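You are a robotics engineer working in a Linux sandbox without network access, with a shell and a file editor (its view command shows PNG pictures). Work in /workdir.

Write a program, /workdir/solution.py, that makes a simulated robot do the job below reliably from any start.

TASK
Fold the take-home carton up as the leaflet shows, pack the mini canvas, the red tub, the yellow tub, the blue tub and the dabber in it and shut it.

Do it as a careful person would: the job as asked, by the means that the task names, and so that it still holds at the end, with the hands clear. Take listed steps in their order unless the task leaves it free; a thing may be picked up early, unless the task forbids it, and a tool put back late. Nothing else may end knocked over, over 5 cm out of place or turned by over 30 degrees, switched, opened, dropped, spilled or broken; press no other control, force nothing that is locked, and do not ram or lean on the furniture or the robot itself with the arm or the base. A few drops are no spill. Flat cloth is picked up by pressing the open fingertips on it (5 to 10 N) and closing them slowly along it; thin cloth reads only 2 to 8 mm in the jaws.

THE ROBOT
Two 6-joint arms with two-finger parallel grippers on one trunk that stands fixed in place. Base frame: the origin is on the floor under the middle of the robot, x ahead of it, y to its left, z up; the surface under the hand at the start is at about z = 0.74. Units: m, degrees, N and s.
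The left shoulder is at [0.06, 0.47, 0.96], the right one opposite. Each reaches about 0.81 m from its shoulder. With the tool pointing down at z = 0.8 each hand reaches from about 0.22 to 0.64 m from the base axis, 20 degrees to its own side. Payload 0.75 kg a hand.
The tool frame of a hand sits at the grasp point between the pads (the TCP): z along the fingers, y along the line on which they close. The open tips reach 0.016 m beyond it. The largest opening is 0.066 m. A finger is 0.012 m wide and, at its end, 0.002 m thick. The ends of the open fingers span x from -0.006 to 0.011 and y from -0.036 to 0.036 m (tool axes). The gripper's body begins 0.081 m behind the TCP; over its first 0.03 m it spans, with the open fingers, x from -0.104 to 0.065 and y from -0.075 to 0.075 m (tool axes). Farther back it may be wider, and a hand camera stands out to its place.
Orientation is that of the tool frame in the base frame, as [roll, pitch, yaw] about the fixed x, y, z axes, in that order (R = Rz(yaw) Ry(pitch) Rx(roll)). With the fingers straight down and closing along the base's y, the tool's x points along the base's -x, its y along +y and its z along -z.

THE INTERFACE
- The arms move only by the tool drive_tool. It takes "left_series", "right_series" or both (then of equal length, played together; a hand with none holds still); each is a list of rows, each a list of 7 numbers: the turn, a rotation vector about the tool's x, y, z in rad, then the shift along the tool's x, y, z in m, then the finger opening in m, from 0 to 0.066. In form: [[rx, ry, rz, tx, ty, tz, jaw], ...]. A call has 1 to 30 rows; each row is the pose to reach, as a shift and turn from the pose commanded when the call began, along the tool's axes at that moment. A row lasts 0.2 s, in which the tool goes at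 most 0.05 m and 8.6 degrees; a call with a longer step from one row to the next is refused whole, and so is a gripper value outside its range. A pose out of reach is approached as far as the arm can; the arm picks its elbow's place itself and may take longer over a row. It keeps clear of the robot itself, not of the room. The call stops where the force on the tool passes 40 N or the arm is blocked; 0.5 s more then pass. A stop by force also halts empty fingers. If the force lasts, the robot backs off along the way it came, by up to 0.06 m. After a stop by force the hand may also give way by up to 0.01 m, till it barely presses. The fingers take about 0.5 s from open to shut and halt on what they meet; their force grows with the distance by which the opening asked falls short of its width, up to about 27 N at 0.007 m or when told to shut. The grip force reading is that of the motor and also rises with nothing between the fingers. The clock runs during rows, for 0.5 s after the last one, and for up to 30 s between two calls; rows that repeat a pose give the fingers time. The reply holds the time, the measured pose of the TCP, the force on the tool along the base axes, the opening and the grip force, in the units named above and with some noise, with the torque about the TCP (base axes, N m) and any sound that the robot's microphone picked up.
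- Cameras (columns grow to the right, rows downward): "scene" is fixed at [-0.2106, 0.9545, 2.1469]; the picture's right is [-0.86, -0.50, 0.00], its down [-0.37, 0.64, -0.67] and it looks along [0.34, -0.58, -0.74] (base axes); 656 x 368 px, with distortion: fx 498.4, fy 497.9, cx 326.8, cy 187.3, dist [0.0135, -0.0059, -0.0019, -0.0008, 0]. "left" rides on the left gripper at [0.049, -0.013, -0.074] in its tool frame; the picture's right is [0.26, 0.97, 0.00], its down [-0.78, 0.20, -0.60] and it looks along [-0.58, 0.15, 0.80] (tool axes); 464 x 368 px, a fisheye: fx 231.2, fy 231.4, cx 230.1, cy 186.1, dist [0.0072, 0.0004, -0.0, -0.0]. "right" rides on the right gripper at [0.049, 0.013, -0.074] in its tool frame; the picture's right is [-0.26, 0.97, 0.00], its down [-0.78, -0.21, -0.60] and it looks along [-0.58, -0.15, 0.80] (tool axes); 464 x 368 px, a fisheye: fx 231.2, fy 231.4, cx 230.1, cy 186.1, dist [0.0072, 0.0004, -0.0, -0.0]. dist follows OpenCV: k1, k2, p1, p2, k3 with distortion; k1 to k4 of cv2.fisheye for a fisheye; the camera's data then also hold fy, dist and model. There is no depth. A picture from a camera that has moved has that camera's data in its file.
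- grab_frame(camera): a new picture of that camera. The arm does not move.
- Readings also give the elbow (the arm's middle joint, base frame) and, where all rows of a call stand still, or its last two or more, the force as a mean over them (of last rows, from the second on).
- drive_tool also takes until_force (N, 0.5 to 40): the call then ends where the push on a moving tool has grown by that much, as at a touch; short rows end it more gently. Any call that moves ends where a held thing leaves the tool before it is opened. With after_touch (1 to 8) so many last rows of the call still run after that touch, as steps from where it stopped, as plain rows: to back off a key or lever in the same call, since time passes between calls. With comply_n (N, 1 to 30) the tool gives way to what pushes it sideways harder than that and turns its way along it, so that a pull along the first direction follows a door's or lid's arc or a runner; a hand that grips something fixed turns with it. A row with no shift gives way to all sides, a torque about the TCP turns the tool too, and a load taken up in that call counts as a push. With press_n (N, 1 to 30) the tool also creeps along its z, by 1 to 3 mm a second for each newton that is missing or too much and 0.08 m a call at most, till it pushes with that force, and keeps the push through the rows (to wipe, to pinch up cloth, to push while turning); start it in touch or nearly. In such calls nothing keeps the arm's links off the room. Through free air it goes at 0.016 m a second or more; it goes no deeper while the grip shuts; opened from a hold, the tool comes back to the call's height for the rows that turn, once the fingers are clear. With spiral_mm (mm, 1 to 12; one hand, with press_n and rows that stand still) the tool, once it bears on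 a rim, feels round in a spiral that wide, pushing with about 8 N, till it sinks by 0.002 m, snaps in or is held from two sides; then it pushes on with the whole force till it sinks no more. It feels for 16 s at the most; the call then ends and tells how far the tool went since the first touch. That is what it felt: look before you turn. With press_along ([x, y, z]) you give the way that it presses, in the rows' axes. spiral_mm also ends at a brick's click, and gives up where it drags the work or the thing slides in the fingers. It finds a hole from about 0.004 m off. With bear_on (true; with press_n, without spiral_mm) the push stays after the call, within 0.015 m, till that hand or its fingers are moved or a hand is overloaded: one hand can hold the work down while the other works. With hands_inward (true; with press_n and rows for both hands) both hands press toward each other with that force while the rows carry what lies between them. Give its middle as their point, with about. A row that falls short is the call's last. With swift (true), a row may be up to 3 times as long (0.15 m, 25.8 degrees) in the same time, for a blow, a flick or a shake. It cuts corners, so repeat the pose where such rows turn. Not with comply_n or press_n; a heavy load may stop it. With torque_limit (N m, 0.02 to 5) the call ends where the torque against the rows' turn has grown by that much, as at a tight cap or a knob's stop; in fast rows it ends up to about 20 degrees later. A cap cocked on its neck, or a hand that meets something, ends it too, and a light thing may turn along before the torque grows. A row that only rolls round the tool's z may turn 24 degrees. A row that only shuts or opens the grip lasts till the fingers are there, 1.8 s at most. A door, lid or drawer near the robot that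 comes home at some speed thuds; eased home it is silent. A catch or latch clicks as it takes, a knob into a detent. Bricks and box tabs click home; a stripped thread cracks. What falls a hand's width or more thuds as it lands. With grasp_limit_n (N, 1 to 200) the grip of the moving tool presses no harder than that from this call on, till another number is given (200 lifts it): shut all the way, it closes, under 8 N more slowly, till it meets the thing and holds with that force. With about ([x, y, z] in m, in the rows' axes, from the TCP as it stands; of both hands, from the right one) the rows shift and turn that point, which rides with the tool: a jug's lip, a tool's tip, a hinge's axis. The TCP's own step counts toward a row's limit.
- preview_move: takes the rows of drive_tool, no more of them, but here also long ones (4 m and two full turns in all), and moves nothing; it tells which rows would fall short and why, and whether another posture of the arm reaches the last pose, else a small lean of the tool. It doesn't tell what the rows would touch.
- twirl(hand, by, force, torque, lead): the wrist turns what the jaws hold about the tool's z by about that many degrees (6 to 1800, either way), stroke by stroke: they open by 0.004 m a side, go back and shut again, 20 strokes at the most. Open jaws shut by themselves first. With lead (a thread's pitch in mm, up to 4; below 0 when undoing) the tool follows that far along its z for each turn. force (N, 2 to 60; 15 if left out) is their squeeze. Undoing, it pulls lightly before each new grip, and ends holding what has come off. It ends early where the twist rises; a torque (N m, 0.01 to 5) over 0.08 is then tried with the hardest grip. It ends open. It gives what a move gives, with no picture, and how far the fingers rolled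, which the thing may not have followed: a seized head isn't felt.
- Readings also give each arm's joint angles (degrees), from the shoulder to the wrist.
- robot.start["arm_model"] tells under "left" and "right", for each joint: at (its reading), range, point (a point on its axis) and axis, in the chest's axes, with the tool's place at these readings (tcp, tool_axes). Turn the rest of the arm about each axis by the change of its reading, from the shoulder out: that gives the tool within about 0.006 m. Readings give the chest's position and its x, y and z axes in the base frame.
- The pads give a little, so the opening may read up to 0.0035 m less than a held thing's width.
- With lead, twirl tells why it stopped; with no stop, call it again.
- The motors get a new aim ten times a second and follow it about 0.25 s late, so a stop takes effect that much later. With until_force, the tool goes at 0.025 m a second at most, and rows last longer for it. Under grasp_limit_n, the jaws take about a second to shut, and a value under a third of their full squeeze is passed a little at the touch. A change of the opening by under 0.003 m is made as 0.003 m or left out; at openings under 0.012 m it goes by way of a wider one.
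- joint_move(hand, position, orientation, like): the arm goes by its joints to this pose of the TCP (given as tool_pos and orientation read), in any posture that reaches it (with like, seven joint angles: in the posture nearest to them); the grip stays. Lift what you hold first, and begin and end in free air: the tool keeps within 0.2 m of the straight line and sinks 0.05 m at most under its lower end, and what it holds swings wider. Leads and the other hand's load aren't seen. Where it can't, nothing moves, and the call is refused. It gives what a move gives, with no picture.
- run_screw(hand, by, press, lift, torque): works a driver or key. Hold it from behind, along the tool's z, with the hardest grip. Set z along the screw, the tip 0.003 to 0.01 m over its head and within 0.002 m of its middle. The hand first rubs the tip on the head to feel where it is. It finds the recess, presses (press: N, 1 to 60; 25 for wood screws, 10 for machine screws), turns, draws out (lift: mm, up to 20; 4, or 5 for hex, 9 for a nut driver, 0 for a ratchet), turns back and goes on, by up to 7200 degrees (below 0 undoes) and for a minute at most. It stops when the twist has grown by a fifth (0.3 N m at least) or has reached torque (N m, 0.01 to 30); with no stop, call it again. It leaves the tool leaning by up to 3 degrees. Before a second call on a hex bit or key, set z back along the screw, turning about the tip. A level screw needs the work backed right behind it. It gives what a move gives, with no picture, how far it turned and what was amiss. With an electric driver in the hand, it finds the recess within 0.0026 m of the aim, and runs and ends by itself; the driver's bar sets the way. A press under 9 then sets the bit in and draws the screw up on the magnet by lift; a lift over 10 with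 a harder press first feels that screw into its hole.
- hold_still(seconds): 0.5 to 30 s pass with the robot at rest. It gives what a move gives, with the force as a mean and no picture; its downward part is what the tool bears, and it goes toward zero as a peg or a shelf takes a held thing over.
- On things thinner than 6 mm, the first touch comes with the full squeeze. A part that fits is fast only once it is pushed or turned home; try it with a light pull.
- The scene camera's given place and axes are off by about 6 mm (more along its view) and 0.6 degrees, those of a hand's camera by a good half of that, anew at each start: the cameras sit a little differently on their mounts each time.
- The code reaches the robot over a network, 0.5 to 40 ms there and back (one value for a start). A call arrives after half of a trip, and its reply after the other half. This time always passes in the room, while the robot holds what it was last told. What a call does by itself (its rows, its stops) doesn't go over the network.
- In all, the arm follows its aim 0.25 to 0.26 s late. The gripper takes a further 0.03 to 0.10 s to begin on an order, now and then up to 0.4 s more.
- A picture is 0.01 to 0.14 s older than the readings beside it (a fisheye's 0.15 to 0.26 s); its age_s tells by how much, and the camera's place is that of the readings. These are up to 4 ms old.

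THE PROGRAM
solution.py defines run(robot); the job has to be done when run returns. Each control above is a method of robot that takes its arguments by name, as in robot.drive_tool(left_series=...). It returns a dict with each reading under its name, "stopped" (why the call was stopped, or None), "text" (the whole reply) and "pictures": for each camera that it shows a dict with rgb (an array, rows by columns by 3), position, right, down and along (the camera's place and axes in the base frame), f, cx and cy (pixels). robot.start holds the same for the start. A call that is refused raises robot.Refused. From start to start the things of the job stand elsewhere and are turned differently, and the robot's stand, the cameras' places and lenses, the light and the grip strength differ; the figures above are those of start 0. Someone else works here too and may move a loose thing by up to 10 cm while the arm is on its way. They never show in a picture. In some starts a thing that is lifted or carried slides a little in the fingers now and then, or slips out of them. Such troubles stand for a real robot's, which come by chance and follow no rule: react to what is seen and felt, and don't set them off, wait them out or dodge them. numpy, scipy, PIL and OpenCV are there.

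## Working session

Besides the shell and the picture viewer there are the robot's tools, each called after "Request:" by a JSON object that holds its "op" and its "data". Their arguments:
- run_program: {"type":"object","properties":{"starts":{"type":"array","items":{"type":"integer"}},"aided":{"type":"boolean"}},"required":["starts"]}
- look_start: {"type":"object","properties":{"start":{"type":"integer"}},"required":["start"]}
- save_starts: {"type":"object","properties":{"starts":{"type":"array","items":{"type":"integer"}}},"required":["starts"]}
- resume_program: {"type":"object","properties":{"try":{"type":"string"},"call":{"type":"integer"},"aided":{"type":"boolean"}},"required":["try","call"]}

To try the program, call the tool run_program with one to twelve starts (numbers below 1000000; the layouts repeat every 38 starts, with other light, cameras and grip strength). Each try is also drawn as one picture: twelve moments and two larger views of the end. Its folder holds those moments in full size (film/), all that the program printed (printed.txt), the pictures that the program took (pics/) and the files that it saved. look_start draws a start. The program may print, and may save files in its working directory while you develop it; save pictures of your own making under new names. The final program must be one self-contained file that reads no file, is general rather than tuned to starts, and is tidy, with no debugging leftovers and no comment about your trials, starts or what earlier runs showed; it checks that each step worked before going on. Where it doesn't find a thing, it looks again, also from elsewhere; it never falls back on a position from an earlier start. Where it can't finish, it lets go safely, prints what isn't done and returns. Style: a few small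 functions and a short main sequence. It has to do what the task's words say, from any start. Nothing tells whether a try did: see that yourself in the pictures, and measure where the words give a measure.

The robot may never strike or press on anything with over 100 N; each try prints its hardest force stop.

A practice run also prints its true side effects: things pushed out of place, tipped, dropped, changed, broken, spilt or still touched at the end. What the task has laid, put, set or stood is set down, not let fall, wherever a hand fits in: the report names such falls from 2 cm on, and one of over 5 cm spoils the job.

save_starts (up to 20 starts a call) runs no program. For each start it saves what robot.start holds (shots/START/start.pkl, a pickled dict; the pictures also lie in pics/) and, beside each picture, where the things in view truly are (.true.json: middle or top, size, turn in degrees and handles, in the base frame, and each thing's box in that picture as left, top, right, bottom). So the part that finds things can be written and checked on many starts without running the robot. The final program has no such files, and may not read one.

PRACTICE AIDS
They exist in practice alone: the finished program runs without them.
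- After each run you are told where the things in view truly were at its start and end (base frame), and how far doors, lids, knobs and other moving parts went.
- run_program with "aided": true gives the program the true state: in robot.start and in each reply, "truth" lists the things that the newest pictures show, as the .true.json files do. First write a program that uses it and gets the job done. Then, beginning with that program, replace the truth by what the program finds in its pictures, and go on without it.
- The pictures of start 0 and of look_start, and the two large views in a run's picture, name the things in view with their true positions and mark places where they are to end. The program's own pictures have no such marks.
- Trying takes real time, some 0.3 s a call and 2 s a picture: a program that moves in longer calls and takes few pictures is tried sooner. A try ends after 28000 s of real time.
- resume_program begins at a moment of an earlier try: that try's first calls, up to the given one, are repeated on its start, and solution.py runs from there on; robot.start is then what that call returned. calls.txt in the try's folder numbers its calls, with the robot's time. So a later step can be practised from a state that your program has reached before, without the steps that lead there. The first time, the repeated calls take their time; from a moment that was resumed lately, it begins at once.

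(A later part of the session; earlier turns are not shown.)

```bash
cd /workdir; cat dev/act5.py
```

```text
BULK = np.array([(0, y, -92, 23) for y in (-56, -28, 0, 28, 56)] + [(-76, 0, -120, 33), (-35, 0, -120, 33), (42, -10, -88, 24), (42, 10, -88, 24), (0, 0, -160, 36), (0, 0, -200, 40)]) / 1000
CREASE_STIFFNESS = 3.5
PARK = {h: pose(aim(-Z, Y), [0.33, 0.33 * k, 0.93]) for h, k in (('left', 1), ('right', -1))}
STILL = np.zeros(3)
SPAN = dict(side=48.5, front=48.2, top=6.8, inner=44.6, back=48., lid=183.2, wing=40.6, flap=38.7)

def other(h): return HANDS[h == 'left']
def raised(T, mm): return pose(T[:3, :3], T[:3, 3] + Z * mm / 1000)
def rest_after(angle): return 0.6 * (angle - 14)
def moment(angle, rest=0.): return CREASE_STIFFNESS * max(0, angle - max(rest, rest_after(angle)))
def way(angle): return np.exp(1j * np.radians(angle))

def reach_of(rig, name):
    """The length in mm and the slope of the line from a crease to the free edge that it carries."""
    angles = rig.belief.angles(); chain = ['front', 'top', 'inner']
    chain = chain[chain.index(name):] if name in chain else [name]
    end = sum(SPAN[n.rstrip('LR')] * np.exp(1j * np.radians(a)) for n, a in zip(chain, np.cumsum([angles[n] for n in chain])))
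    return abs(end), np.angle(end, deg=True)

def comfort(h, T):
    """How many degrees the arm has left to its nearest limit at this pose."""
    q = solve(h, T)[0]
    return min(70 - q[1], (q[2] - 25) / 2, q[4] - 12, 126 - q[4], (175 - abs(q[3])) / 2, (175 - abs(q[5])) / 2)

def balls(h, T):
    """Spheres (centre, radius) that cover a gripper and its forearm."""
    elbow, wrist = chain(h, solve(h, T)[0])[1][2:4]
    return np.vstack([apply(T, BULK[:, :3]), np.linspace(elbow, wrist, 6)[:-1]]), np.r_[BULK[:, 3], [0.04] * 5]

def room(h, T, panels=(), beside=()):
    """The least distance in mm from an arm to the table, the robot's stand, the carton and the other arm."""
    c, r = balls(h, T); gaps = [c[:, 2] - TABLE_Z, np.hypot(np.clip(c[:, 0] - 0.175, 0, 1), np.clip(c[:, 2] - 0.825, 0, 1))]
    for F, (m, k) in zip(panels, itertools.cycle(HULLS)):
        p = apply(inv(F), c); gaps.append(np.hypot(np.clip((p[:, :2] @ m.T - k).max(1), 0, None), p[:, 2]))
    gaps += [(np.linalg.norm(c[:, None] - c2, axis=2) - r2).min(1) - 0.015 for c2, r2 in beside]
    return 1000 * (np.min(gaps, 0) - r).min()

class Stance:
    """A hand astride a crease. Places are in mm: x outward from the crease, y along it, z up from the parent panel."""
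    yaw = 0.
    def __init__(s, rig, hand, name, along, lean, tilt, side):
        s.rig, s.hand, s.name, s.along, s.lean, s.tilt, s.side = rig, hand, name, along, lean, tilt, side
    def locate(s, panels=None):
        parent, point, axis, _ = PANELS[s.name]; out = np.cross(Z, axis)
        F = (s.rig.belief.frames() if panels is None else panels)[NAMES.index(parent)]
        s.frame = F @ pose(np.column_stack([out, np.cross(Z, out), Z]), point + abs(axis) * s.along / 1000 + Z * CARD / 2)
        return s
    def axes(s, tilt=0.): return rot(Z, -np.clip(s.lean, -s.yaw, s.yaw)) @ rot(Y, -s.tilt - tilt) @ rot(X, s.lean) @ aim(-Z, s.side * X)
    def row(s, finger, x, z, gap, tilt=0., push=STILL, y=0., jaw=None):
        """Puts the inner (-1) or outer (1) fingertip at a place; tilt leans the wrist inward."""
        R = s.axes(tilt); corner = TIP + [-0.0049 * np.clip(R[2, 0] * 12, -1, 1), finger * s.side * gap / 2000, 0]
        return s.frame @ pose(R, np.array([x, y, z]) / 1000 - R @ corner), max(0, gap if jaw is None else jaw) / 1000, s.frame[:3, :3] @ push
    def bulge(s, finger, toward, depth, tilt=0.):
        """How far the finger's last stretch stands out from its tip in a direction."""
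        R = s.axes(tilt); foot = 3.7 - 4.9 * np.clip(R[2, 0] * 12, -1, 1)
        hull = [(x - foot, finger * s.side * y, -d) for d in (0, depth) for x in (-1.2 - .346 * d, 8.6 + .209 * d) for y in (.092 * d, 2.2 + .406 * d)]
        return (hull @ R.T @ toward).max()
    def look(s, tag=''):
        s.rig.see(s.hand, tag); s.locate(); return reach_of(s.rig, s.name)[1]
    def approach(s, row, height=40):
        s.rig.travel({s.hand: raised(row[0], height)}, {s.hand: row[1]})
    def enter(s, row):
        s.rig.drive({s.hand: [row]}); s.rig.settle({s.hand: row[0]}, 0.002, 1)

def some(rows, n=6): return [rows[k][0] for k in np.unique(np.linspace(0, len(rows) - 1, n).round().astype(int))]

def choose(rig, name, path, hand, alongs, tilts=(0,), leans=(-30, -18, -8, 8, 18, 30), beside=(), cost=0.12, later=None):
    """The stance in which this path leaves the arm the most play; earlier tilts and places are preferred."""
    panels = rig.belief.frames(); best = -np.inf, None; beside = [balls(other(hand), T) for T in beside]
    hurdles = [rig.belief.carton() @ F for F in fold({**rig.belief.angles(), **(later or {})}).values()]
    for along, tilt, lean, side in itertools.product(alongs, tilts, leans, (1, -1)):
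        stance = Stance(rig, hand, name, along, lean, tilt, side).locate(panels); poses = some(path(stance))
        price = cost * abs(lean) + min(2, 20 * cost) * tilts.index(tilt) + abs(along - alongs[0]) / 20 + abs(solve(hand, poses[0])[0] - rig.arm[hand].q).max() / 100
        score = min(15, *(comfort(hand, T) for T in poses)) - price
        if score > best[0]: score = min(score, *(room(hand, T, hurdles, beside) / 2 - price for T in poses))
        if score > best[0]: best = score, stance
    st = best[1]; print(f' stance {name} {st.hand} along {st.along} lean {st.lean} tilt {st.tilt} side {st.side} score {best[0]:.1f}') #dev
    return best[1]

def rim(length, angle):
    """The outer corner of a flap's free edge."""
    return np.array([length * cosd(angle) + 1.4 * sind(angle), length * sind(angle) - 1.4 - 1.4 * cosd(angle)])

def pair(rig, name, path, hand, alongs, hold, hold_tilts=(0, 15, -15, 30, -30, 42, -42), later=None, **ranges):
    """Stances for the working hand and for the one that holds the carton down; hold is a crease, places along it and a distance inside it."""
    def holding(beside):
        return choose(rig, hold[0], lambda st: [st.row(1, -hold[2], 0, 0)], other(hand), hold[1], hold_tilts, (-42, -30, -15, 0, 15, 30, 42), beside, 0.03, later)
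    worker = choose(rig, name, path, hand, alongs, beside=[holding(()).row(1, -hold[2], 0, 0)[0]], **ranges)
    return worker, Holder(holding(some(path(worker))), hold[2])

class Holder:
    """One hand's fingertips, pressing the carton down on the table."""
    def __init__(s, stance, inside):
        s.stance, s.rig, s.hand, s.inside, s.force = stance, stance.rig, stance.hand, inside, 2.
        s.stance.approach(s.row(), 70); s.stance.look('hold')
        s.rig.drive({s.hand: [s.row(35), s.row(8), s.row(0, s.force)]}, grasp_limit_n=200)
        for _ in range(3):
            more = np.clip(0.6 * (26 - np.linalg.norm(s.rig.arm[s.hand].force)), -3, min(8, 20 - s.force))
            if abs(more) < 1.5: break
            s.force += more; s.rig.drive({s.hand: [s.row(0, s.force)]})
        print(f'  holds {s.force:.1f} reads {s.rig.arm[s.hand].force.round(0)}') #dev
    def row(s, height=0., force=0., push=STILL): return s.stance.row(1, -s.inside, height, 0)[:2] + (-force * Z - 0.55 * push * [1, 1, 0],)
    def lift(s): s.rig.drive({s.hand: [s.row(0, 2), s.row(10), s.row(70)]})
    def work(s, rows, every=99, tag='', **options):
        """Drives the other hand under load, a few rows at a time, and braces the carton against it."""
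        hand = other(s.hand); arm = s.rig.arm[hand]
        every = min(every, OPT.get('every', 99)) #dev
        for k in range(0, len(rows), every):
            if k: arm.catch_up(0.7, 3)
            ok = s.rig.drive({hand: rows[k:k + every], s.hand: [s.row(0, s.force, r[2]) for r in rows[k:k + every]]}, **options)
            if OPT.get('log'): s.rig.snap(hand); s.rig.state(tag, hand, s.hand) #dev
            if not ok: break
        arm.trim[:] = 0
        return ok

def steps(start, end, size): return np.linspace(start, end, int(abs(end - start) / size) + 2)

def hook_path(st, length, start, top=100, overlap=12, gap=45):
    """The outer finger's pad takes a slightly raised flap by its edge and stands it up."""
    def at(angle, load=1., back=0.):
        tilt = -st.tilt * np.clip((angle - 40) / 50, 0, 1); x, edge = rim(length, angle); z = max(edge - overlap, -1.3)
        x += (edge - z) * np.tan(np.radians(max(st.tilt + tilt - 5, angle - 90)))
        across = load * moment(angle, start) / length; down = load * np.interp(angle, [25, 60, 90], [4, 2, 0.5])
        return st.row(1, x + back, z, gap, tilt, np.array([-across * sind(angle) - down * cosd(angle), 0, across * cosd(angle) - down * sind(angle)]))
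    return [at(start, 0, 8), at(start)] + [at(a) for a in steps(start, top, 10)] + [st.row(1, 12, length, gap, -st.tilt), st.row(1, 25, length + 14, gap, -st.tilt)]

def lay_path(st, length, start, top):
    """The back of the shut fingers bears on a flap's edge and presses it right over."""
    def at(angle, load=1., back=0., lift=0.):
        tilt = np.clip((angle - 80) / 2, max(st.tilt, -12), 18); face = max(angle, 112 + tilt); overlap = np.interp(angle, [90, 130], [17, 9])
        p = (length - 1.4j) * way(angle) - overlap * way(face) + 2.2 * sind(face)
        force = load * (moment(angle, start) / length / cosd(face - angle) * np.interp(angle, [125, 135], [1, 1.25]) + st.name.startswith('side') * np.interp(angle, [138, 148], [0, 4]))
        return st.row(-1, p.real + back, p.imag - 1.4 + lift, 0, tilt - st.tilt, force * np.array([-sind(face), 0, cosd(face)]))
    return [at(start, 0, 9, 22), at(start, 0, 8)], [at(a) for a in steps(start, top, 11)] + [at(top)], [at(130, .4), at(95, 0), at(85, 0, 6, 35)]

def scoop_row(st, length, start, angle, inward=0., down=0., back=0., lift=0.):
    """The outer fingertip against a flap's cut edge, as far below it as when it stood on the table."""
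    floor = rim(length, max(0, start))[1] + 2.8; x, z = rim(length, max(0, angle))
    return st.row(1, x + back - floor * .2, z - floor + lift, 62, push=np.array([-inward, 0, -down]))

def scoop(rig, name, hand, alongs, hold, firm=6.5, enough=13):
    """Pushes on a flap's cut edge and takes it up by friction, till it stays open far enough for a finger."""
    length, start = reach_of(rig, name); arm = rig.arm[hand]
    st, holder = pair(rig, name, lambda s: [scoop_row(s, length, 0, a) for a in (0, 45)], hand, alongs, hold, tilts=(-7,), leans=(-25, -16, -8, 0, 8, 16, 25), cost=0.5)
    at = lambda *a, **k: scoop_row(st, length, start, *a, **k)
    st.approach(at(start, back=5, lift=5)); start = st.look('scoop'); firm0 = firm
    for attempt in range(8):
        if start > enough: break
        press, st.yaw, firm = rig.pick((3, 9), (0, 6), (firm0 * .75, firm0 * 1.15)) #dev
        st.enter(at(start, back=5, lift=5)); start = st.look('low'); st.enter(at(start, back=4, lift=4)); push = firm + 2
        holder.work([at(start, 0, 1, 3), at(start, 0, 2, -1), at(start, push, 2), at(start, push, 2)])
        if start < 2:
            push += np.clip(firm - arm.grip, -2, 5); holder.work([at(start, push, press)] * 2)
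        g0 = arm.grip #dev
        holder.work([at(start + a, push) for a in (1.5, 3, 5, 7, 9, 12, 15, 18, 22)]); g1 = arm.grip
        if arm.grip > 0.8 or firm < 4: holder.work([at(start + a, push * k) for a, k in ((27, 1), (33, .9), (39, .8), (45, .7))])
        holder.work([at(start + 30, 0, 0, 4), at(start + 20, 0, 0, 14, 3)]); before, start = start, st.look('scooped')
        t = rig.truth['carton']; print(f'SCOOP {st.name} lean {st.lean} yaw {st.yaw} N{press} firm {firm:.1f} F{push:.0f} g{g0} {g1} {before:.1f} -> {start:.1f}', t['centre'][:2], t['yaw']) #dev
    holder.lift()

def lay(rig, name, hand, alongs, top, hold):
    """Folds a raised flap right over, so that it springs back to about upright."""
    length, start = reach_of(rig, name); low = start < 38
    st, holder = pair(rig, name, lambda s: hook_path(s, length, start) * int(low) + lay_path(s, length, 50, top)[1], hand, alongs, hold, tilts=(-20, -10, 0))
    if low:
        st.approach(hook_path(st, length, start)[0]); rows = hook_path(st, length, st.look('hook')); st.enter(rows[0])
        holder.work(rows[1:-2], 4, 'hook'); holder.work(rows[-2:]); start = st.look('hooked')
    for attempt in range(3):
        if start < 35 or start > rest_after(top) - 9: break
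        st.approach(lay_path(st, length, start, top)[0][0], 5); first, over, back = lay_path(st, length, st.look('lay'), top); st.enter(first[1])
        holder.work(over, 4, 'lay'); holder.work(back); start = st.look('laid')
        rig.state('laid', st.hand) #dev
    holder.lift()

def slide(rig, target):
    """Both hands press lightly on the flat blank and carry it over the table."""
    spots = {'left': 190, 'right': -70}
    st = {h: choose(rig, 'sideL', lambda s: [s.row(1, -91, 0, 0)], h, [v], (0, 15, -15), (-42, -30, -15, 15, 30, 42), cost=0.03) for h, v in spots.items()}
    def rows(height, force=0., move=np.eye(4)): return {h: (move @ s.row(1, -91, height, 0)[0], 0, -force * Z) for h, s in st.items()}
    def drive(*steps): return rig.drive({h: [k[h] for k in steps] for h in HANDS}, step=0.01, turn=2.5)
    rig.travel({h: r[0] for h, r in rows(50).items()}, dict.fromkeys(HANDS, 0))
    for s in st.values(): s.look('slide')
    rig.drive({h: [rows(8)[h], rows(0, 8)[h]] for h in HANDS}, grasp_limit_n=200)
    rig.snap('left'); rig.state('pressed', 'left'); rig.state('pressed', 'right') #dev
    move = target @ inv(rig.belief.carton())
    for k in range(2):
        drive(rows(0, 8, move))
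        rig.snap('left'); rig.state('slid', 'left'); rig.state('slid', 'right') #dev
        for h in HANDS: rig.arm[h].catch_up(1, 4)
    for h in HANDS: rig.arm[h].trim[:] = 0
    rig.drive({h: [rows(5, 0, move)[h], rows(50, 0, move)[h]] for h in HANDS})
    rig.snap('left'); rig.state('slid', 'left') #dev

def ear_path(st, end, wall, start, height=21):
    """The inner finger walks an ear round its crease, then the jaws press it flat on the side wall."""
    up, out, on = np.array([cosd(wall), 0, sind(wall)]), np.array([sind(wall), 0, -cosd(wall)]), end * Y
    def at(angle, load=1., gap=None, lift=0.):
        radius = np.interp(angle, [0, 70, 130], [47, 39, 37]); face = cosd(angle) * out + sind(angle) * on
        p = (height + lift) * up + radius * (cosd(angle) * on - sind(angle) * out) + face * (1.4 + st.bulge(-1, -face, 44 - height))
        force = -load * 0.3 * moment(angle, start) / radius * (face if angle < 95 else on * 1.3)
        return st.row(-1, p[0], p[2] - 1.4, gap or np.clip(4 - p @ out + np.interp(angle, [70, 110], [15, 0]), 12, 66), push=force, y=p[1])
    p = height * up - 5 * out; shut = st.row(-1, p[0], p[2] - 1.4, 7, y=-31 * end, jaw=0)
    around = [at(a) for a in np.linspace(start, 135, int((135 - start) / 13) + 2)]
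    return [at(start - 14, 0)] + around, [shut, shut], [at(135, .7), at(110, .3), at(80, 0), at(75, 0, lift=40)]

def fold_ear(rig, name, hand):
    side = 'side' + name[-1]; along = 93.3 * (1 if name[0] == 'b' else -1); end = np.sign(along) * (1 if name[-1] == 'R' else -1)
    path = lambda s: ear_path(s, end, rig.belief.angles()[side], rig.belief.angles()[name])
    st, holder = pair(rig, side, lambda s: sum(path(s)[:2], []), hand, [along], (side, [-k * along for k in (.4, .2, .6, .8)], 60), tilts=(-15, -8, 0), leans=(-42, -30, -18, -8, 8, 18, 30, 42))
    st.approach(path(st)[0][0]); st.look('ear'); around, pinch, back = path(st); st.enter(around[0])
    holder.work(around[1:], 6, name) and holder.work(pinch, tag='pinch', grasp_limit_n=14)
    holder.work(back, tag='back'); st.look('eared')
    rig.state('eared', st.hand) #dev
    holder.lift()
    return rig.belief.angles()[name]

def lip_point(name, wall, lip, short, off=0.):
    """A place short of the inner wall's or the lid's end, as outward + i upward from the wall's foot."""
    top, length = (SPAN['top'], SPAN['inner']) if name == 'front' else (0, SPAN['lid'])
    return SPAN[name] * way(wall) + top * way(wall + lip / 2) + (length - short - 1j * off) * way(wall + lip)

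def front_angles(rig):
    angles = rig.belief.angles(); return angles['front'], angles['top'] + angles['inner']

def lift_lip(rig, hand, side):
    """Pushes on the inner wall's side edge and takes it up by friction, till the front stays off the table."""
    def at(st, wall, inward=0., down=0., back=0., lift=0.):
        start, lip = front_angles(rig); p = lip_point('front', start + wall, lip + .7 * wall, 11); y = (-96.5 - p.real - st.along) * (1 if side == 'sideR' else -1)
        return st.row(1, -4.3 + back, max(-2.8, p.imag - 2.8 - min(start, 4)) + lift, 62, push=np.array([-inward, 0, -down]), y=y)
    st, holder = pair(rig, side, lambda s: [at(s, 0), at(s, 35)], hand, [-187], (side, [-70, -55, -40], 91), tilts=(-10,), leans=(-16, -8, 0, 8, 16), cost=0.5)
    st.approach(at(st, 0, back=6, lift=6)); st.look('lip')
    for attempt in range(4):
        if front_angles(rig)[0] > 5: break
        push = 4 + attempt / 2
        st.enter(at(st, 0, back=6, lift=6)); st.look('low'); st.enter(at(st, 0, back=4, lift=4))
        holder.work([at(st, 0, 0, 1, 3), at(st, 0, 0, 2, -1), at(st, 0, push, 2), at(st, 0, push, 2)], tag='push')
        holder.work([at(st, a, push) for a in (1, 2, 4, 6, 9, 12, 15, 18, 21, 24, 28, 32)], 99, 'lift')
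        holder.work([at(st, 24, 0, 0, 8), at(st, 20, 0, 0, 15, 10)]); st.look('lipped')
        rig.state('lipped', st.hand) #dev
    holder.lift()

def lip_row(st, wall, lip, overlap, tilt, gap, inward, down, back=0.):
    """The inner fingertip on the outside of the inner wall; the outer one by gap behind the front wall, or beside it."""
    face = 112 + tilt; edge = lip_point(st.name, wall, lip, 0, 1.4)
    p = edge - min(overlap, (edge.imag - 2) / sind(face)) * way(max(wall + lip, face)) + back
    gap = 0 if gap < 0 else np.clip(gap + (1.4 + (p * way(-wall)).imag) / sind(wall - tilt), 0, 64)
    return st.row(-1, p.real, p.imag - 1.4, gap, tilt, np.array([-inward, 0, -down]))

#        wall, lip, overlap, tilt, gap, inward, down
ROLL = [(30, 12, 16, -38, -1, 0, 0), (44, 26, 16, -38, -1, 1, 0), (54, 42, 16, -42, -1, 1.5, 0), (60, 60, 16, -48, -1, 2, 1), (62, 72, 15, -50, 8, 2, 1),
        (72, 64, 14, -52, 0, 3, 1), (82, 56, 13, -54, 0, 3, 1), (89, 52, 12, -54, 0, 4, 1), (90, 65, 11, -46, 0, 4, 2), (90, 80, 10, -36, 0, 4, 3), (90, 95, 10, -26, 0, 4, 5),
        (90, 110, 10, -16, 0, 4, 6), (90, 125, 11, -8, 0, 4, 6), (90, 140, 12, -3, 0, 4, 5), (90, 155, 14, 0, 0, 4, 4), (90, 170, 16, 0, 0, 4, 3)]
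def roll_path(st, wall, lip):
    """The inner finger turns the lip over, the outer one stands the wall up, and the inner one rolls the lip down inside."""
    rows = [(wall, lip, 16, -38, -1, 0, 0, back) for back in (10, 0)] + [r for r in ROLL if r[0] + r[1] > min(wall + lip + 10, 125)]
    shut = st.row(-1, -8, 20, 9.5, push=-4 * X, jaw=0)
    return [lip_row(st, *r) for r in rows], [shut, shut], [st.row(-1, -18, 25, 30), st.row(-1, -18, 75, 30)]

def roll_front(rig, hand):
    st, holder = pair(rig, 'front', lambda s: sum(roll_path(s, *front_angles(rig)), []), hand, [0], ('front', [0, -20, 20, -40, 40], 140), leans=(-18, -8, 0, 8))
    st.approach(roll_path(st, *front_angles(rig))[0][0]); st.look('front')
    over, pinch, back = roll_path(st, *front_angles(rig)); st.enter(over[0])
    holder.work(over[1:], 2, 'over') and holder.work(pinch, tag='pinch', grasp_limit_n=16)
    holder.work(back, tag='back'); st.look('rolled')
    rig.state('rolled', st.hand) #dev
    holder.lift()

def grip_row(st, radius, angle, gap=0., clear=0.):
    p = (radius + clear) * way(angle); return st.row(0, p.real, p.imag - 1.4, gap, angle - 90)

def swung(rig, name, row, angle, share=1.):
    """A row carried round one of the base's creases; the hand turns by a share of the angle."""
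    C = rig.belief.carton(); point, axis = apply(C, PANELS[name][1]), C[:3, :3] @ PANELS[name][2]; held = apply(row[0], TIP)
    R = rot(axis, angle * share) @ row[0][:3, :3]
    return pose(R, point + rot(axis, angle) @ (held - point) - R @ TIP), *row[1:]

def rock(rig, top=55):
    """Holds the far side flat and tips the blank up by the near one, which creases the far side."""
    def path(st):
        angle = rig.belief.angles()['sideL']; held = grip_row(st, 26, angle)
        arc = lambda *angles: [swung(rig, 'sideR', held, -a) for a in angles]
        return [grip_row(st, 26, angle, 30)], [held] * 2, arc(*np.linspace(5, top, 9), top * .75, top * .5), arc(top * .3, 5, 0) + [grip_row(st, 26, angle, 30), grip_row(st, 26, angle, 30, 50)]
    st, holder = pair(rig, 'sideL', lambda s: sum(path(s), []), 'right', [-55], ('sideR', [75], -16), leans=(-30, -18, -8, 8, 18, 30), hold_tilts=(0, -15))
    st.approach(path(st)[0][0]); st.look('rock'); first, grip, up, down = path(st); st.enter(first[0])
    holder.work(grip, grasp_limit_n=12, tag='grip'); holder.work(up, 99, 'rock'); holder.lift()
    rig.drive({st.hand: down}); st.look('rocked')
    rig.state('rocked', st.hand) #dev

def lift_lid(rig, top=62):
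    """Takes the near wing and lifts the lid by it, so that it stays off the table."""
    def path(st):
        angle = rig.belief.angles()['wingL']; held = grip_row(st, 22, angle)
        arc = lambda *angles: [swung(rig, 'back', held, a, .6) for a in angles]
        return [grip_row(st, 22, angle, 30)], [held] * 2, arc(*np.linspace(5, top, 9), top * .7, top * .4), [swung(rig, 'back', grip_row(st, 22, angle, 30, c), top * .4, .6) for c in (0, 0, 50)]
    st, holder = pair(rig, 'wingL', lambda s: sum(path(s), []), 'left', [250], ('sideL', [-30, -10], 91), later=dict(back=90, lid=45), leans=(-30, -18, 18, 30))
    st.approach(path(st)[0][0]); st.look('lid'); first, grip, up, off = path(st); st.enter(first[0])
    holder.work(grip, grasp_limit_n=10, tag='grip'); holder.work(up, 99, 'lid'); holder.work(off); st.look('lifted')
    rig.state('lifted', st.hand) #dev
    return holder

RAISE = [(30, 20, 22, -45, -1, .5, 0), (50, 40, 22, -45, -1, .5, 0), (55, 35, 90, -48, -1, .5, 0), (60, 26, 150, -50, -1, 1, 0), (62, 0, 197, -50, -1, 2, 0), (76, 0, 197, -50, -1, 3, 0), (90, 0, 197, -50, -1, 4, 0)]
SHUT = [(90, 10, 183, -50, -1, 3, 0), (90, 28, 163, -52, -1, 3, 0), (90, 38, 143, -55, -1, 2.5, 1), (90, 42, 143, -55, 0, 3, 1), (90, 52, 141, -46, 0, 3, 2), (90, 62, 140, -38, 0, 3, 3), (90, 71, 138, -32, 0, 3, 3.5), (90, 78, 138, -26, 0, 3, 4)]
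def back_path(st, wall, lid):
    return [lip_row(st, *r) for r in [(wall, lid, 22, -45, -1, 0, 0, back) for back in (14, 0)] + [r for r in RAISE if r[0] + r[1] > min(wall + lid + 10, 85)]]

def raise_back(rig, holder):
    angles = lambda: [rig.belief.angles()[n] for n in ('back', 'lid')]
    st = choose(rig, 'back', lambda s: back_path(s, *angles()), 'left', [0], leans=(-30, -18, -8, 0, 8, 18, 30), beside=[holder.row()[0]], later=dict(back=90, lid=90))
    rig.travel({st.hand: raised(back_path(st, *angles())[0][0], 50)}, {st.hand: 0}, 0.96); st.look('back'); rows = back_path(st, *angles()); st.enter(rows[0])
    holder.work(rows[1:], 3, 'raise'); holder.work([rows[-3], st.row(-1, 130, 70, 0, -50), st.row(-1, 170, 170, 0, -45)]); st.look('raised')
    rig.state('raised', st.hand) #dev
    holder.lift()

def shut(rig):
    angles = lambda: [rig.belief.angles()[n] for n in ('back', 'lid')]
    stop = lambda s, x=1.4, z=38, push=0: s.row(1, x, z, 0, -45, push * -X)
    front = choose(rig, 'front', lambda s: [stop(s), s.row(1, -25, 52, 0, -30)], 'right', [0], leans=(-18, -8, 0, 8, 18))
    st = choose(rig, 'back', lambda s: back_path(s, *angles()) + [lip_row(s, *r) for r in SHUT], 'left', [0], leans=(-30, -18, -8, 0, 8, 18, 30), later=dict(back=90, lid=90))
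    front.approach(stop(front, 8)); front.look('stop'); front.enter(stop(front, 5)); front.enter(stop(front))
    rig.travel({st.hand: raised(back_path(st, *angles())[0][0], 50)}, {st.hand: 0}, 0.98); st.look('back'); rows = back_path(st, *angles()) + [lip_row(st, *r) for r in SHUT]; st.enter(rows[0])
    for k in range(1, len(rows), 2):
        rig.drive({st.hand: rows[k:k + 2], front.hand: [stop(front, push=2)] * len(rows[k:k + 2])}); rig.arm[st.hand].catch_up(.7, 3)
        rig.see('right', 'shut'); rig.state('shut', 'left', 'right') #dev
    last = lip_row(st, 90, 86, 138, -22, 0, 4, 6)
    for a, b in (([stop(front, 8), stop(front, 6, 68)], rows[-1]), ([stop(front, -5, 68), stop(front, -17, 66, 2)], rows[-1]), ([stop(front, -17, 64, 2)], last), ([stop(front, 10, 70)], last)):
        rig.drive({front.hand: a, st.hand: [b] * len(a)})
        rig.see('right', 'tuck'); rig.state('tuck', 'right', 'left') #dev
    last = lip_row(st, 90, 90, 138, -22, 0, 4, 4)
    for a in ([front.row(1, 10, 100, 0, -35), front.row(1, -22, 95, 0, -30)], [front.row(1, -22, 49, 0, -30, -3 * Z)], [front.row(1, -22, 48, 0, -30, -9 * Z)]):
        rig.drive({front.hand: a, st.hand: [last] * len(a)})
        rig.snap('right'); rig.state('press', 'right', 'left') #dev
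    rig.drive({st.hand: [st.row(1, 8, 50, 60, -22), st.row(1, 30, 120, 60, -22)]})
    rig.snap('left'); rig.state('left off', 'left') #dev
    rig.drive({front.hand: [front.row(1, -22, 58, 0, -30), front.row(1, 30, 110, 0, -30)]})
    rig.snap('right'); rig.state('right off', 'right') #dev
```

```bash
cd /workdir; cat dev/h1.py dev/lab1.py dev/rig1.py
```

```text
def place(g,x,y):
    C=g.belief.carton()
    if np.hypot(C[0,3]-x,C[1,3]-y)>.015 or abs(C[1,0])>.1: slide(g,pose(np.eye(3),[x,y,TABLE_Z])); g.aid()
def main(g):
    A=lambda n:g.belief.angles()[n]
    def need(n,lo,tag=None):
        g.aid(); assert A(n)>lo,(n,A(n)); mark(g,tag or n)
        if OPT.get('upto')==(tag or n): raise KeyboardInterrupt
    try:
        if not hasattr(g,'begun'):
            g.begun=1; g.swing(PARK)
            if not OPT.get('fixed'): place(g,.395,-.06); need('lid',-5,'slid')
        def side(n):
            for _ in range(2):
                if A(n)<74 and A('fear'+n[-1])<20: lay(g,n,'right',[-40,-60],156,(n,[40,20,60,0],91)); need(n,40)
        if A('sideL')<13: scoop(g,'sideL','right',[-20,-40,-60,0],('sideL',[-20,0,20,40],115)); need('sideL',10,'scooped')
        side('sideL')
        if A('sideR')<13: rock(g); need('sideR',10,'rocked')
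        side('sideR'); side('sideL')
        for n,hand in (('fearL','right'),('fearR','right'),('bearL','left'),('bearR','left')):
            if A(n)<60:
                if n=='bearR' and not OPT.get('fixed'): place(g,.36,-.05)
                fold_ear(g,n,hand); need(n,70)
        OPT['log']=1
        if A('front')<5: lift_lip(g,'right',OPT.get('side','sideR')); need('front',4,'lip')
        if A('front')<80: roll_front(g,'right'); need('front',80)
        OPT['log']=OPT.get('wl',0)
        for n in ('wingR','wingL','flap'):
            if A(n)<13: scoop(g,n,'left',*(([0,-30,30],(n,[0,-20,20],135)) if n=='flap' else ([215,235],(n,[195,175,155],110)))); need(n,10,'scooped'+n)
            if A(n)<75: lay(g,n,'left',*(([0,-30,30],172,(n,[0,-20,20],150)) if n=='flap' else ([240,255,270],170,(n,[200,180,160],100)))); need(n,60)
        OPT['log']=1
        if A('back')<10: raise_back(g,lift_lid(g)); need('back',30)
        shut(g); mark(g,'shut')
        g.robot.hold_still(seconds=3); g.swing(PARK); SIM or g.snap('scene'); g.snap('left'); g.snap('right'); g.state('end','left')
    except KeyboardInterrupt: pass
import builtins, pickle
np.set_printoptions(suppress=True,linewidth=200)
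SIM=globals().get('SIM')
if not SIM:
    _LOG=open('log.txt','w')
    def print(*a): builtins.print(*a,file=_LOG); _LOG.flush()
NICE={'left side':'sideL','right side':'sideR','left front ear':'fearL','right front ear':'fearR','left back ear':'bearL','right back ear':'bearR','front wall':'front','wall top':'top','inner wall':'inner','back wall':'back','lid':'lid','lid flap':'flap','left lid wing':'wingL','right lid wing':'wingR'}
class Lab(Rig):
    def __init__(s,robot):
        s.truth={}; s.log=[]; s.moves=[]; s.fresh=set(); super().__init__(robot); s.note(robot.start)
        t=s.truth['carton']; s.belief=Belief(pose(rot(Z,t['yaw']),[*t['centre'][:2],TABLE_Z])); s.aid()
    def note(s,r):
        if r.get('truth'): s.fresh=set()
        for t in r.get('truth') or []:
            n=t['name'].replace('take-home ','').replace('carton ',''); n=NICE.get(n,n); s.truth[n]=t; s.fresh.add(n)
    def take(s,r):
        super().take(r); s.note(r)
        extra=[l for l in r['text'].split('\n') if l and not l.startswith(('left_','right_','clock','chest','stops so far','left joints','right joints'))]
        if extra or r['stopped']:
            m=' '.join(extra or [r['stopped']]).replace(', approached as far as the arm can','').replace('(the readings are from after the stop)','').replace('the commanded pose is now the measured one','')[:150]; key=''.join(c for c in m if c.isalpha())
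            if key!=s.__dict__.get('moan'): print('   !!',s.robot.n,m)
            s.moan=key
    def aid(s,sd=1.):
        """Takes the carton's place and angles from the truth."""
        B=s.belief
        if 'carton' in s.fresh:
            t=s.truth['carton']; B.C0=pose(rot(Z,t['yaw']),[*t['centre'][:2],TABLE_Z]); k=np.radians(t['tilt']+.15)
            for i,d in enumerate([k,k,.006,.0005,.0005,k*.08]): B.reset(i,0,d)
        for n in HINGES:
            if n in s.fresh: B.expect(n,s.truth[n]['now'],sd)
    def see(s,h,tag='',aid=True):
        if aid and not SIM: s.note(s.robot.grab_frame(camera=h)) if False else None
        if aid: s.aid()
        before=pickle.dumps(s.belief); pic,share,found=s.look(h); a=s.arm[h]
        if aid and found>.5: pass
        if not SIM: s.log.append(dict(tag=tag,cam=h,pic=pic,read=a.read,q=a.q,mount=s.mount[h],truth={n:s.truth[n] for n in s.fresh},belief=before,n=s.robot.n)); pickle.dump(s.log,open('log.pkl','wb'))
        J=Belief.arm_jacobian(h,a.q); e=J@s.belief.x[Belief.ARM[h]]
        msg=f' see {h} {tag} {found:.2f} err {np.degrees(e[:3]).round(1)} {(e[3:]*1000).round(1)}'
        if SIM: msg+=f' off by {((apply(inv(s.belief.carton())@s.tool(h),TIP)-apply(inv(SIM.body("base"))@SIM.body(h),TIP))*1000).round(1)}'
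        print(msg)
    def pick(s,*opts):
        s.rng=s.__dict__.get('rng') or np.random.default_rng(int(s.mount['left'][0,3]*1e7)); return [o[s.rng.integers(len(o))] for o in opts]
    def snap(s,cam,tag=''):
        r=s.robot.grab_frame(camera=cam); s.note(r)
        if not SIM: s.log.append(dict(tag=tag,cam=cam,pic=r['pictures'][cam])); pickle.dump(s.log,open('log.pkl','wb'))
    def state(s,tag,*hands,view=None):
        t=s.truth['carton']; C=pose(rot(Z,t['yaw']),[*t['centre'][:2],TABLE_Z]); out=f"#{s.robot.n} {tag} t={s.last['clock']:.1f}"
        said=s.__dict__.setdefault('said',{})
        for h in hands:
            a=s.arm[h]
            if h!=hands[0]: out+=f' | hold {np.linalg.norm(a.force):.0f}'; continue
            out+=f" | {h[0]} {(apply(inv(C)@s.tool(h),TIP)*1000).round(0)} e{(C[:3,:3].T@(a.read-a.goal)[:3,3]*1000).round(0)} F{(C[:3,:3].T@a.force).round(0)} gap {a.gap*1000:.1f}/{a.grip:.0f}"
        out+=' | '+' '.join(f"{n}={s.truth[n]['now']:.0f}" for n in HINGES if n in s.fresh and abs(s.truth[n]['now']-said.get(n,0))>1.6)+f" | {t['centre']} {t['yaw']} {t['tilt']}"
        said.update({n:s.truth[n]['now'] for n in HINGES if n in s.fresh and abs(s.truth[n]['now']-said.get(n,0))>1.6})
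        print(out.replace('. ',' ').replace('.]',']').replace('  ',' ').replace('[ ','['))
        if SIM:
            print('      ',' '.join(w for w in SIM.touch().split() if not (len(hands)>1 and w.startswith(hands[1][0]+':') and ('>base' in w or '>lid' in w))),*[f'q{h[0]}{s.arm[h].q.round(0).astype(int).tolist()}' for h in hands if abs(s.arm[h].q[4])<15 or s.arm[h].q[1]>64 or abs(s.arm[h].q[[3,5]]).max()>165],SIM.hits or ''); SIM.hits={}
            if view is not False: SIM.view(**{**VIEW,**OPT.get('view',{}),**(view or {})},tag=tag)
VIEW=dict(az=-100,el=15,width=.45)
class Counted:
    """Counts calls and keeps the rig's state before each, for resuming."""
    def __init__(s,robot,n=0): s._r=robot; s.n=n; s.start=robot.start; s.Refused=robot.Refused; s.rig=None; s.states={}
    def keep(s):
        if s.rig: s.states[s.n]=pickle.dumps(_plain(s.rig))
    def save(s): pickle.dump(s.states,open('states.pkl','wb'))
    def __getattr__(s,name):
        def call(**kw):
            s.n+=1; return getattr(s._r,name)(**kw)
        return call
def _plain(g):
    d={k:v for k,v in g.__dict__.items() if k not in('robot','log','arm','belief','last')}
    d['last']={k:v for k,v in g.last.items() if k!='pictures'}; d['arm']={h:a.__dict__ for h,a in g.arm.items()}
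    d['belief']={k:v for k,v in g.belief.__dict__.items() if k not in('debug','fit')}
    return d
Belief.__reduce__=lambda s:(dict,([(k,v) for k,v in s.__dict__.items() if k not in('debug','fit')],))
def _revive(cls,d): o=cls.__new__(cls); o.__dict__.update(d); return o
def mark(g,tag):
    g.robot.keep(); print(f'== mark {g.robot.n} {tag}')
    if not SIM: g.robot.save()
def run(robot):
    st=globals().get('RESUME'); r=Counted(robot,st[0] if st else 0)
    if st and st[1]:
        d=pickle.loads(st[1]); g=_revive(Lab,d); g.arm={h:_revive(Arm,a) for h,a in d['arm'].items()}; g.belief=_revive(Belief,d['belief']); g.robot=r; g.log=[]
    elif st:
        g=Lab.__new__(Lab); g.truth={}; g.log=[]; g.fresh=set(); g.robot=r; g.arm={h:Arm(h,robot.start) for h in HANDS}; g.last=robot.start; g.mount={h:np.array(m) for h,m in st[2].items()}
        g.note(r.grab_frame(camera='scene')); g.belief=Belief(np.eye(4)); g.aid()
    else: g=Lab(r)
    r.rig=g
    try: main(g)
    except Exception:
        import traceback; print(traceback.format_exc())
    mark(g,'end'); return g
def finger_outline(gap):
    pts, tan = [], []
    for s in (-1, 1):
        d = np.linspace(2, 50, 20); pts.append(np.c_[-1.18 - .346 * d, s * (gap * 500 + .03 + .092 * d), 16 - d]); tan.append(np.tile([-.346 * s, .092, -s], (20, 1)))
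        k = np.linspace(.2, .8, 6); pts.append(np.c_[-1.18 + 9.75 * k, s * (gap * 500 + .03) + 0 * k, 16 + 0 * k]); tan.append(np.tile([-s, 0, 0], (6, 1)))
        d = np.linspace(2, 35, 20); pts.append(np.c_[8.57 + .209 * d, s * (gap * 500 + 2.2 + .406 * d), 16 - d]); tan.append(np.tile([-.209 * s, -.406, s], (20, 1)))
    return np.vstack(pts) / 1000, np.vstack(tan)
def fit_mount(c, M0, gap):
    p, t3 = finger_outline(gap); x = np.zeros(6); prior = np.array([.0035] * 3 + [.005] * 3)
    M = lambda x: pose(Rot.from_rotvec(x[3:]).as_matrix() @ M0[:3, :3], M0[:3, 3] + x[:3])
    for W in [25, 15, 8, 4, 3, 2]:
        uv = c.project(p, M(x)); t = c.project(p + t3 * 1e-4, M(x)) - uv; t /= np.linalg.norm(t, axis=1)[:, None]; n = -np.c_[t[:, 1], -t[:, 0]]
        g = cv2.GaussianBlur(np.minimum(c.rgb.max(2), 255 if W < 5 else 110).astype(np.float32), (0, 0), 0.7)
        s = np.arange(-W - 1, W + 1.01, .5); q = (uv[:, None] + n[:, None] * s[None, :, None]).astype(np.float32)
        pr = cv2.remap(g, q[..., 0], q[..., 1], cv2.INTER_LINEAR); e0 = np.clip(pr[:, 2:] - pr[:, :-2], 0, None); e = e0 * (pr[:, 1:-1] < 170); s = s[1:-1]
        j = (e * np.exp(-.5 * (s / W) ** 2)).argmax(1); w = (e0 * (abs(np.arange(len(s)) - j[:, None]) <= 3)) ** 2
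        tgt = uv + n * ((w * s).sum(1) / (w.sum(1) + 1e-9))[:, None]; ok = e.max(1) > 5
        f = lambda x: ((c.project(p, M(x)) - tgt) * n).sum(1)
        for _ in range(6):
            r = f(x); J = np.stack([(f(x + 1e-5 * e) - r) / 1e-5 for e in np.eye(6)], 1)
            sg = max(.5, W / 4); w = ok / (1 + (r / sg) ** 2) / sg ** 2
            x = x - np.linalg.solve(J.T @ (J * w[:, None]) + np.diag(prior ** -2), J.T @ (w * r) + x / prior ** 2)
    return M(x)

STIFFNESS = np.radians([58, 175, 150, 60, 37, 10])
FRICTION = np.array([.2, .85, .5, .6, .35, .75])
SAG = np.array([0, -.25, .1, 0, 0, 0])
OPEN = 0.066

def between(A, B, t):
    return turned(A, turn_between(A, B) * t, (B - A)[:3, 3] * t)

class Arm:
    """One arm's readings and commands."""
    def __init__(s, name, reply):
        s.name = name; s.take(reply)
        s.jaw = OPEN; s.restart()
    def take(s, r):
        h = s.name
        s.read = pose(Rot.from_euler('xyz', r[h + '_orientation'], degrees=True).as_matrix(), r[h + '_tool_pos'])
        s.q = joints_of(h, r); s.force = np.array(r[h + '_wrist_force']); s.gap = r[h + '_finger_gap']; s.grip = r[h + '_grasp_force']
    def restart(s):
        s.command = s.goal = s.read; s.aimed = s.q; s.slack = np.zeros(6); s.trim = np.zeros(6); s.push = np.zeros(3)
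    def catch_up(s, share=1., most=2):
        """Adds to the next commands what the arm has fallen short by."""
        J = Belief.arm_jacobian(s.name, s.q)[:, :6] * np.array([.1, .1, .1, 1, 1, 1])[:, None]
        short = np.degrees(np.linalg.solve(J.T @ J + 1e-4 * np.eye(6), J.T @ np.r_[.1 * turn_between(s.read, s.goal), (s.goal - s.read)[:3, 3]]))
        s.trim += np.clip(share * short, -most, most); s.aimed = s.aimed - short
    def order(s, T, push):
        """The pose to command so that the soft arm comes to T while it pushes with this force."""
        q = solve(s.name, T, s.aimed)[0]
        s.slack = np.clip(s.slack + (q - s.aimed) / 0.3, -1, 1); s.aimed = q; s.goal = T; s.push = push
        J = Belief.arm_jacobian(s.name, q)[:, :6]
        e = J @ np.radians(s.slack * FRICTION + SAG + s.trim + J[3:].T @ push / STIFFNESS)
        return turned(T, e[:3], e[3:])

class Rig:
    def __init__(s, robot):
        s.robot = robot; s.arm = {h: Arm(h, robot.start) for h in HANDS}; s.last = robot.start; s.belief = None
        s.mount = {}
        for h, a in s.arm.items():
            cam = Cam(robot.start['pictures'][h]); s.mount[h] = fit_mount(cam, inv(a.read) @ cam.T, a.gap)
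    def take(s, reply):
        s.last = reply
        for h, a in s.arm.items():
            q, F = a.q, a.force; a.take(reply); moved = abs(a.q - q).max(); load = np.linalg.norm(a.force - F) * (moved > 0.15)
            sd = np.radians(abs(a.q - q) * .006 + np.array([.05, .05, .07, .2, .2, .2]) * (min(moved / 3, 1) + load / 15))
            if s.belief: s.belief.loosen(Belief.ARM[h], [*sd, *[min(moved, 30) * 2e-5] * 3])
    def tool(s, h): return s.belief.true_tool(h, s.arm[h].read, s.arm[h].q)
    def wanted(s, h): return s.belief.true_tool(h, s.arm[h].goal, s.arm[h].aimed)
    def as_read(s, h, T, like):
        return s.belief.true_tool(h, T, solve(h, T, like)[0], sign=-1)
    def drive(s, plans, step=0.03, turn=7., **options):
        """plans: for each hand a list of (true pose, opening, push), of equal lengths; passes through them in even rows."""
        knots = {h: [(s.arm[h].goal, s.arm[h].jaw, s.arm[h].push)] + [(s.as_read(h, T, s.arm[h].aimed), j, np.array(f, float)) for T, j, f in P] for h, P in plans.items()}
        rows = {h: [] for h in plans}
        for k in range(len(next(iter(plans.values())))):
            ends = {h: P[k:k + 2] for h, P in knots.items()}
            n = max(max(np.linalg.norm((b[0] - a[0])[:3, 3]) / step, np.degrees(np.linalg.norm(turn_between(a[0], b[0]))) / turn) for a, b in ends.values())
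            n = max(1, int(np.ceil(n)))
            for t in np.arange(1, n + 1) / n:
                for h, (a, b) in ends.items():
                    rows[h].append((s.arm[h].order(between(a[0], b[0], t), a[2] + (b[2] - a[2]) * t), a[1] + (b[1] - a[1]) * t))
        return s.send(rows, **options)
    def send(s, rows, **options):
        limit = 3 if options.get('swift') else 1; even = {h: [] for h in rows}
        for k in range(len(next(iter(rows.values())))):
            ends = {h: (r[k - 1][0] if k else s.arm[h].command, *r[k]) for h, r in rows.items()}
            n = int(max(max(np.linalg.norm((b - a)[:3, 3]) / .049, np.linalg.norm(turn_between(a, b)) / .148) for a, b, _ in ends.values()) / limit) + 1
            for h, (a, b, jaw) in ends.items(): even[h] += [(between(a, b, (i + 1) / n), jaw) for i in range(n)]
        for k in range(0, len(next(iter(even.values()))), 30):
            series = {}
            for h, r in even.items():
                a = s.arm[h]; local = [(inv(a.command) @ T, jaw) for T, jaw in r[k:k + 30]]
                series[h + '_series'] = [[float(v) for v in (*Rot.from_matrix(D[:3, :3]).as_rotvec(), *D[:3, 3], np.clip(jaw, 0, OPEN))] for D, jaw in local]
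                a.command, a.jaw = r[k:k + 30][-1]
            s.take(s.robot.drive_tool(**series, **options))
            if s.last['stopped']:
                for h, a in s.arm.items():
                    if h in rows or np.linalg.norm(a.force) < 12 < np.linalg.norm(a.push): a.restart()
                return False
        return True
    def travel(s, goals, jaws=None, height=0.83):
        """Up, across and down through free air."""
        for h in HANDS:
            near = h not in goals and any(room(h, s.wanted(h), [], [balls(k, T)]) < 25 for k, T in goals.items())
            if near and not s.arm[h].push.any(): goals = {**goals, h: PARK[h]}
        def above(T): return raised(T, max(0, height - apply(T, TIP)[2]) * 1000)
        starts = {h: s.wanted(h) for h in goals}
        far = any(np.linalg.norm((T - starts[h])[:2, 3]) > 0.02 or np.linalg.norm(turn_between(T, starts[h])) > 0.6 for h, T in goals.items())
        s.swing(*([{h: above(T) for h, T in starts.items()}, {h: above(T) for h, T in goals.items()}] if far else []), goals, jaws=jaws)
    def go(s, h, T=None, jaw=None, push=(0, 0, 0), **options):
        return s.drive({h: [(s.wanted(h) if T is None else T, s.arm[h].jaw if jaw is None else jaw, push)]}, **options)
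    def swing(s, *stops, jaws=None):
        """Quick moves through free air, turning as the joints would."""
        plans = {h: [] for h in stops[0]}; last = {h: s.wanted(h) for h in plans}
        for k, goals in enumerate(stops):
            ends = {h: (last[h], T, solve(h, last[h])[0], solve(h, T)[0]) for h, T in goals.items()}; last = goals
            n = int(np.ceil(max(max(abs(q1 - q0).max() / 18, np.linalg.norm((B - A)[:3, 3]) / .07, np.linalg.norm(turn_between(A, B)) / .3) for A, B, q0, q1 in ends.values()) - 0.05))
            for h, (A, B, q0, q1) in ends.items():
                s.arm[h].trim[:] = 0; jaw = (jaws or {}).get(h, s.arm[h].jaw) if k or len(stops) == 1 else s.arm[h].jaw
                plans[h] += [(pose((chain(h, q0 + (q1 - q0) * t)[0] if t < 1 else B)[:3, :3], (A + (B - A) * t)[:3, 3]), jaw, (0, 0, 0)) for t in np.arange(1, n + 1) / max(n, 1)]
        return not any(plans.values()) or s.drive(plans, step=.1, turn=22, swift=True)
    def settle(s, goals, within=0.001, tries=2):
        """Brings hands that are in free air exactly to these poses."""
        for _ in range(tries):
            plans = {}
            for h, T in goals.items():
                a = s.arm[h]; now = s.tool(h)
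                if np.linalg.norm(apply(T, TIP) - apply(now, TIP)) < within and np.linalg.norm(turn_between(now, T)) < 15 * within: continue
                a.catch_up(); plans[h] = [(T, a.jaw, a.push)]
            if not plans: return
            s.drive(plans)
    def look(s, h):
        time.sleep(0.25)
        reply = s.robot.grab_frame(camera=h); pic = reply['pictures'][h]; a = s.arm[h]
        if h + '_tool_pos' in reply: s.take(reply)
        share, found = s.belief.update(pic, h, a.read, a.q, s.mount[h])
        if found > 0.5: s.belief.accept()
        return pic, share, found

TIP = np.array([0.0037, 0, 0.016])
def tip(side=0, gap=0.): return TIP + [0, side * gap / 2, 0]
```

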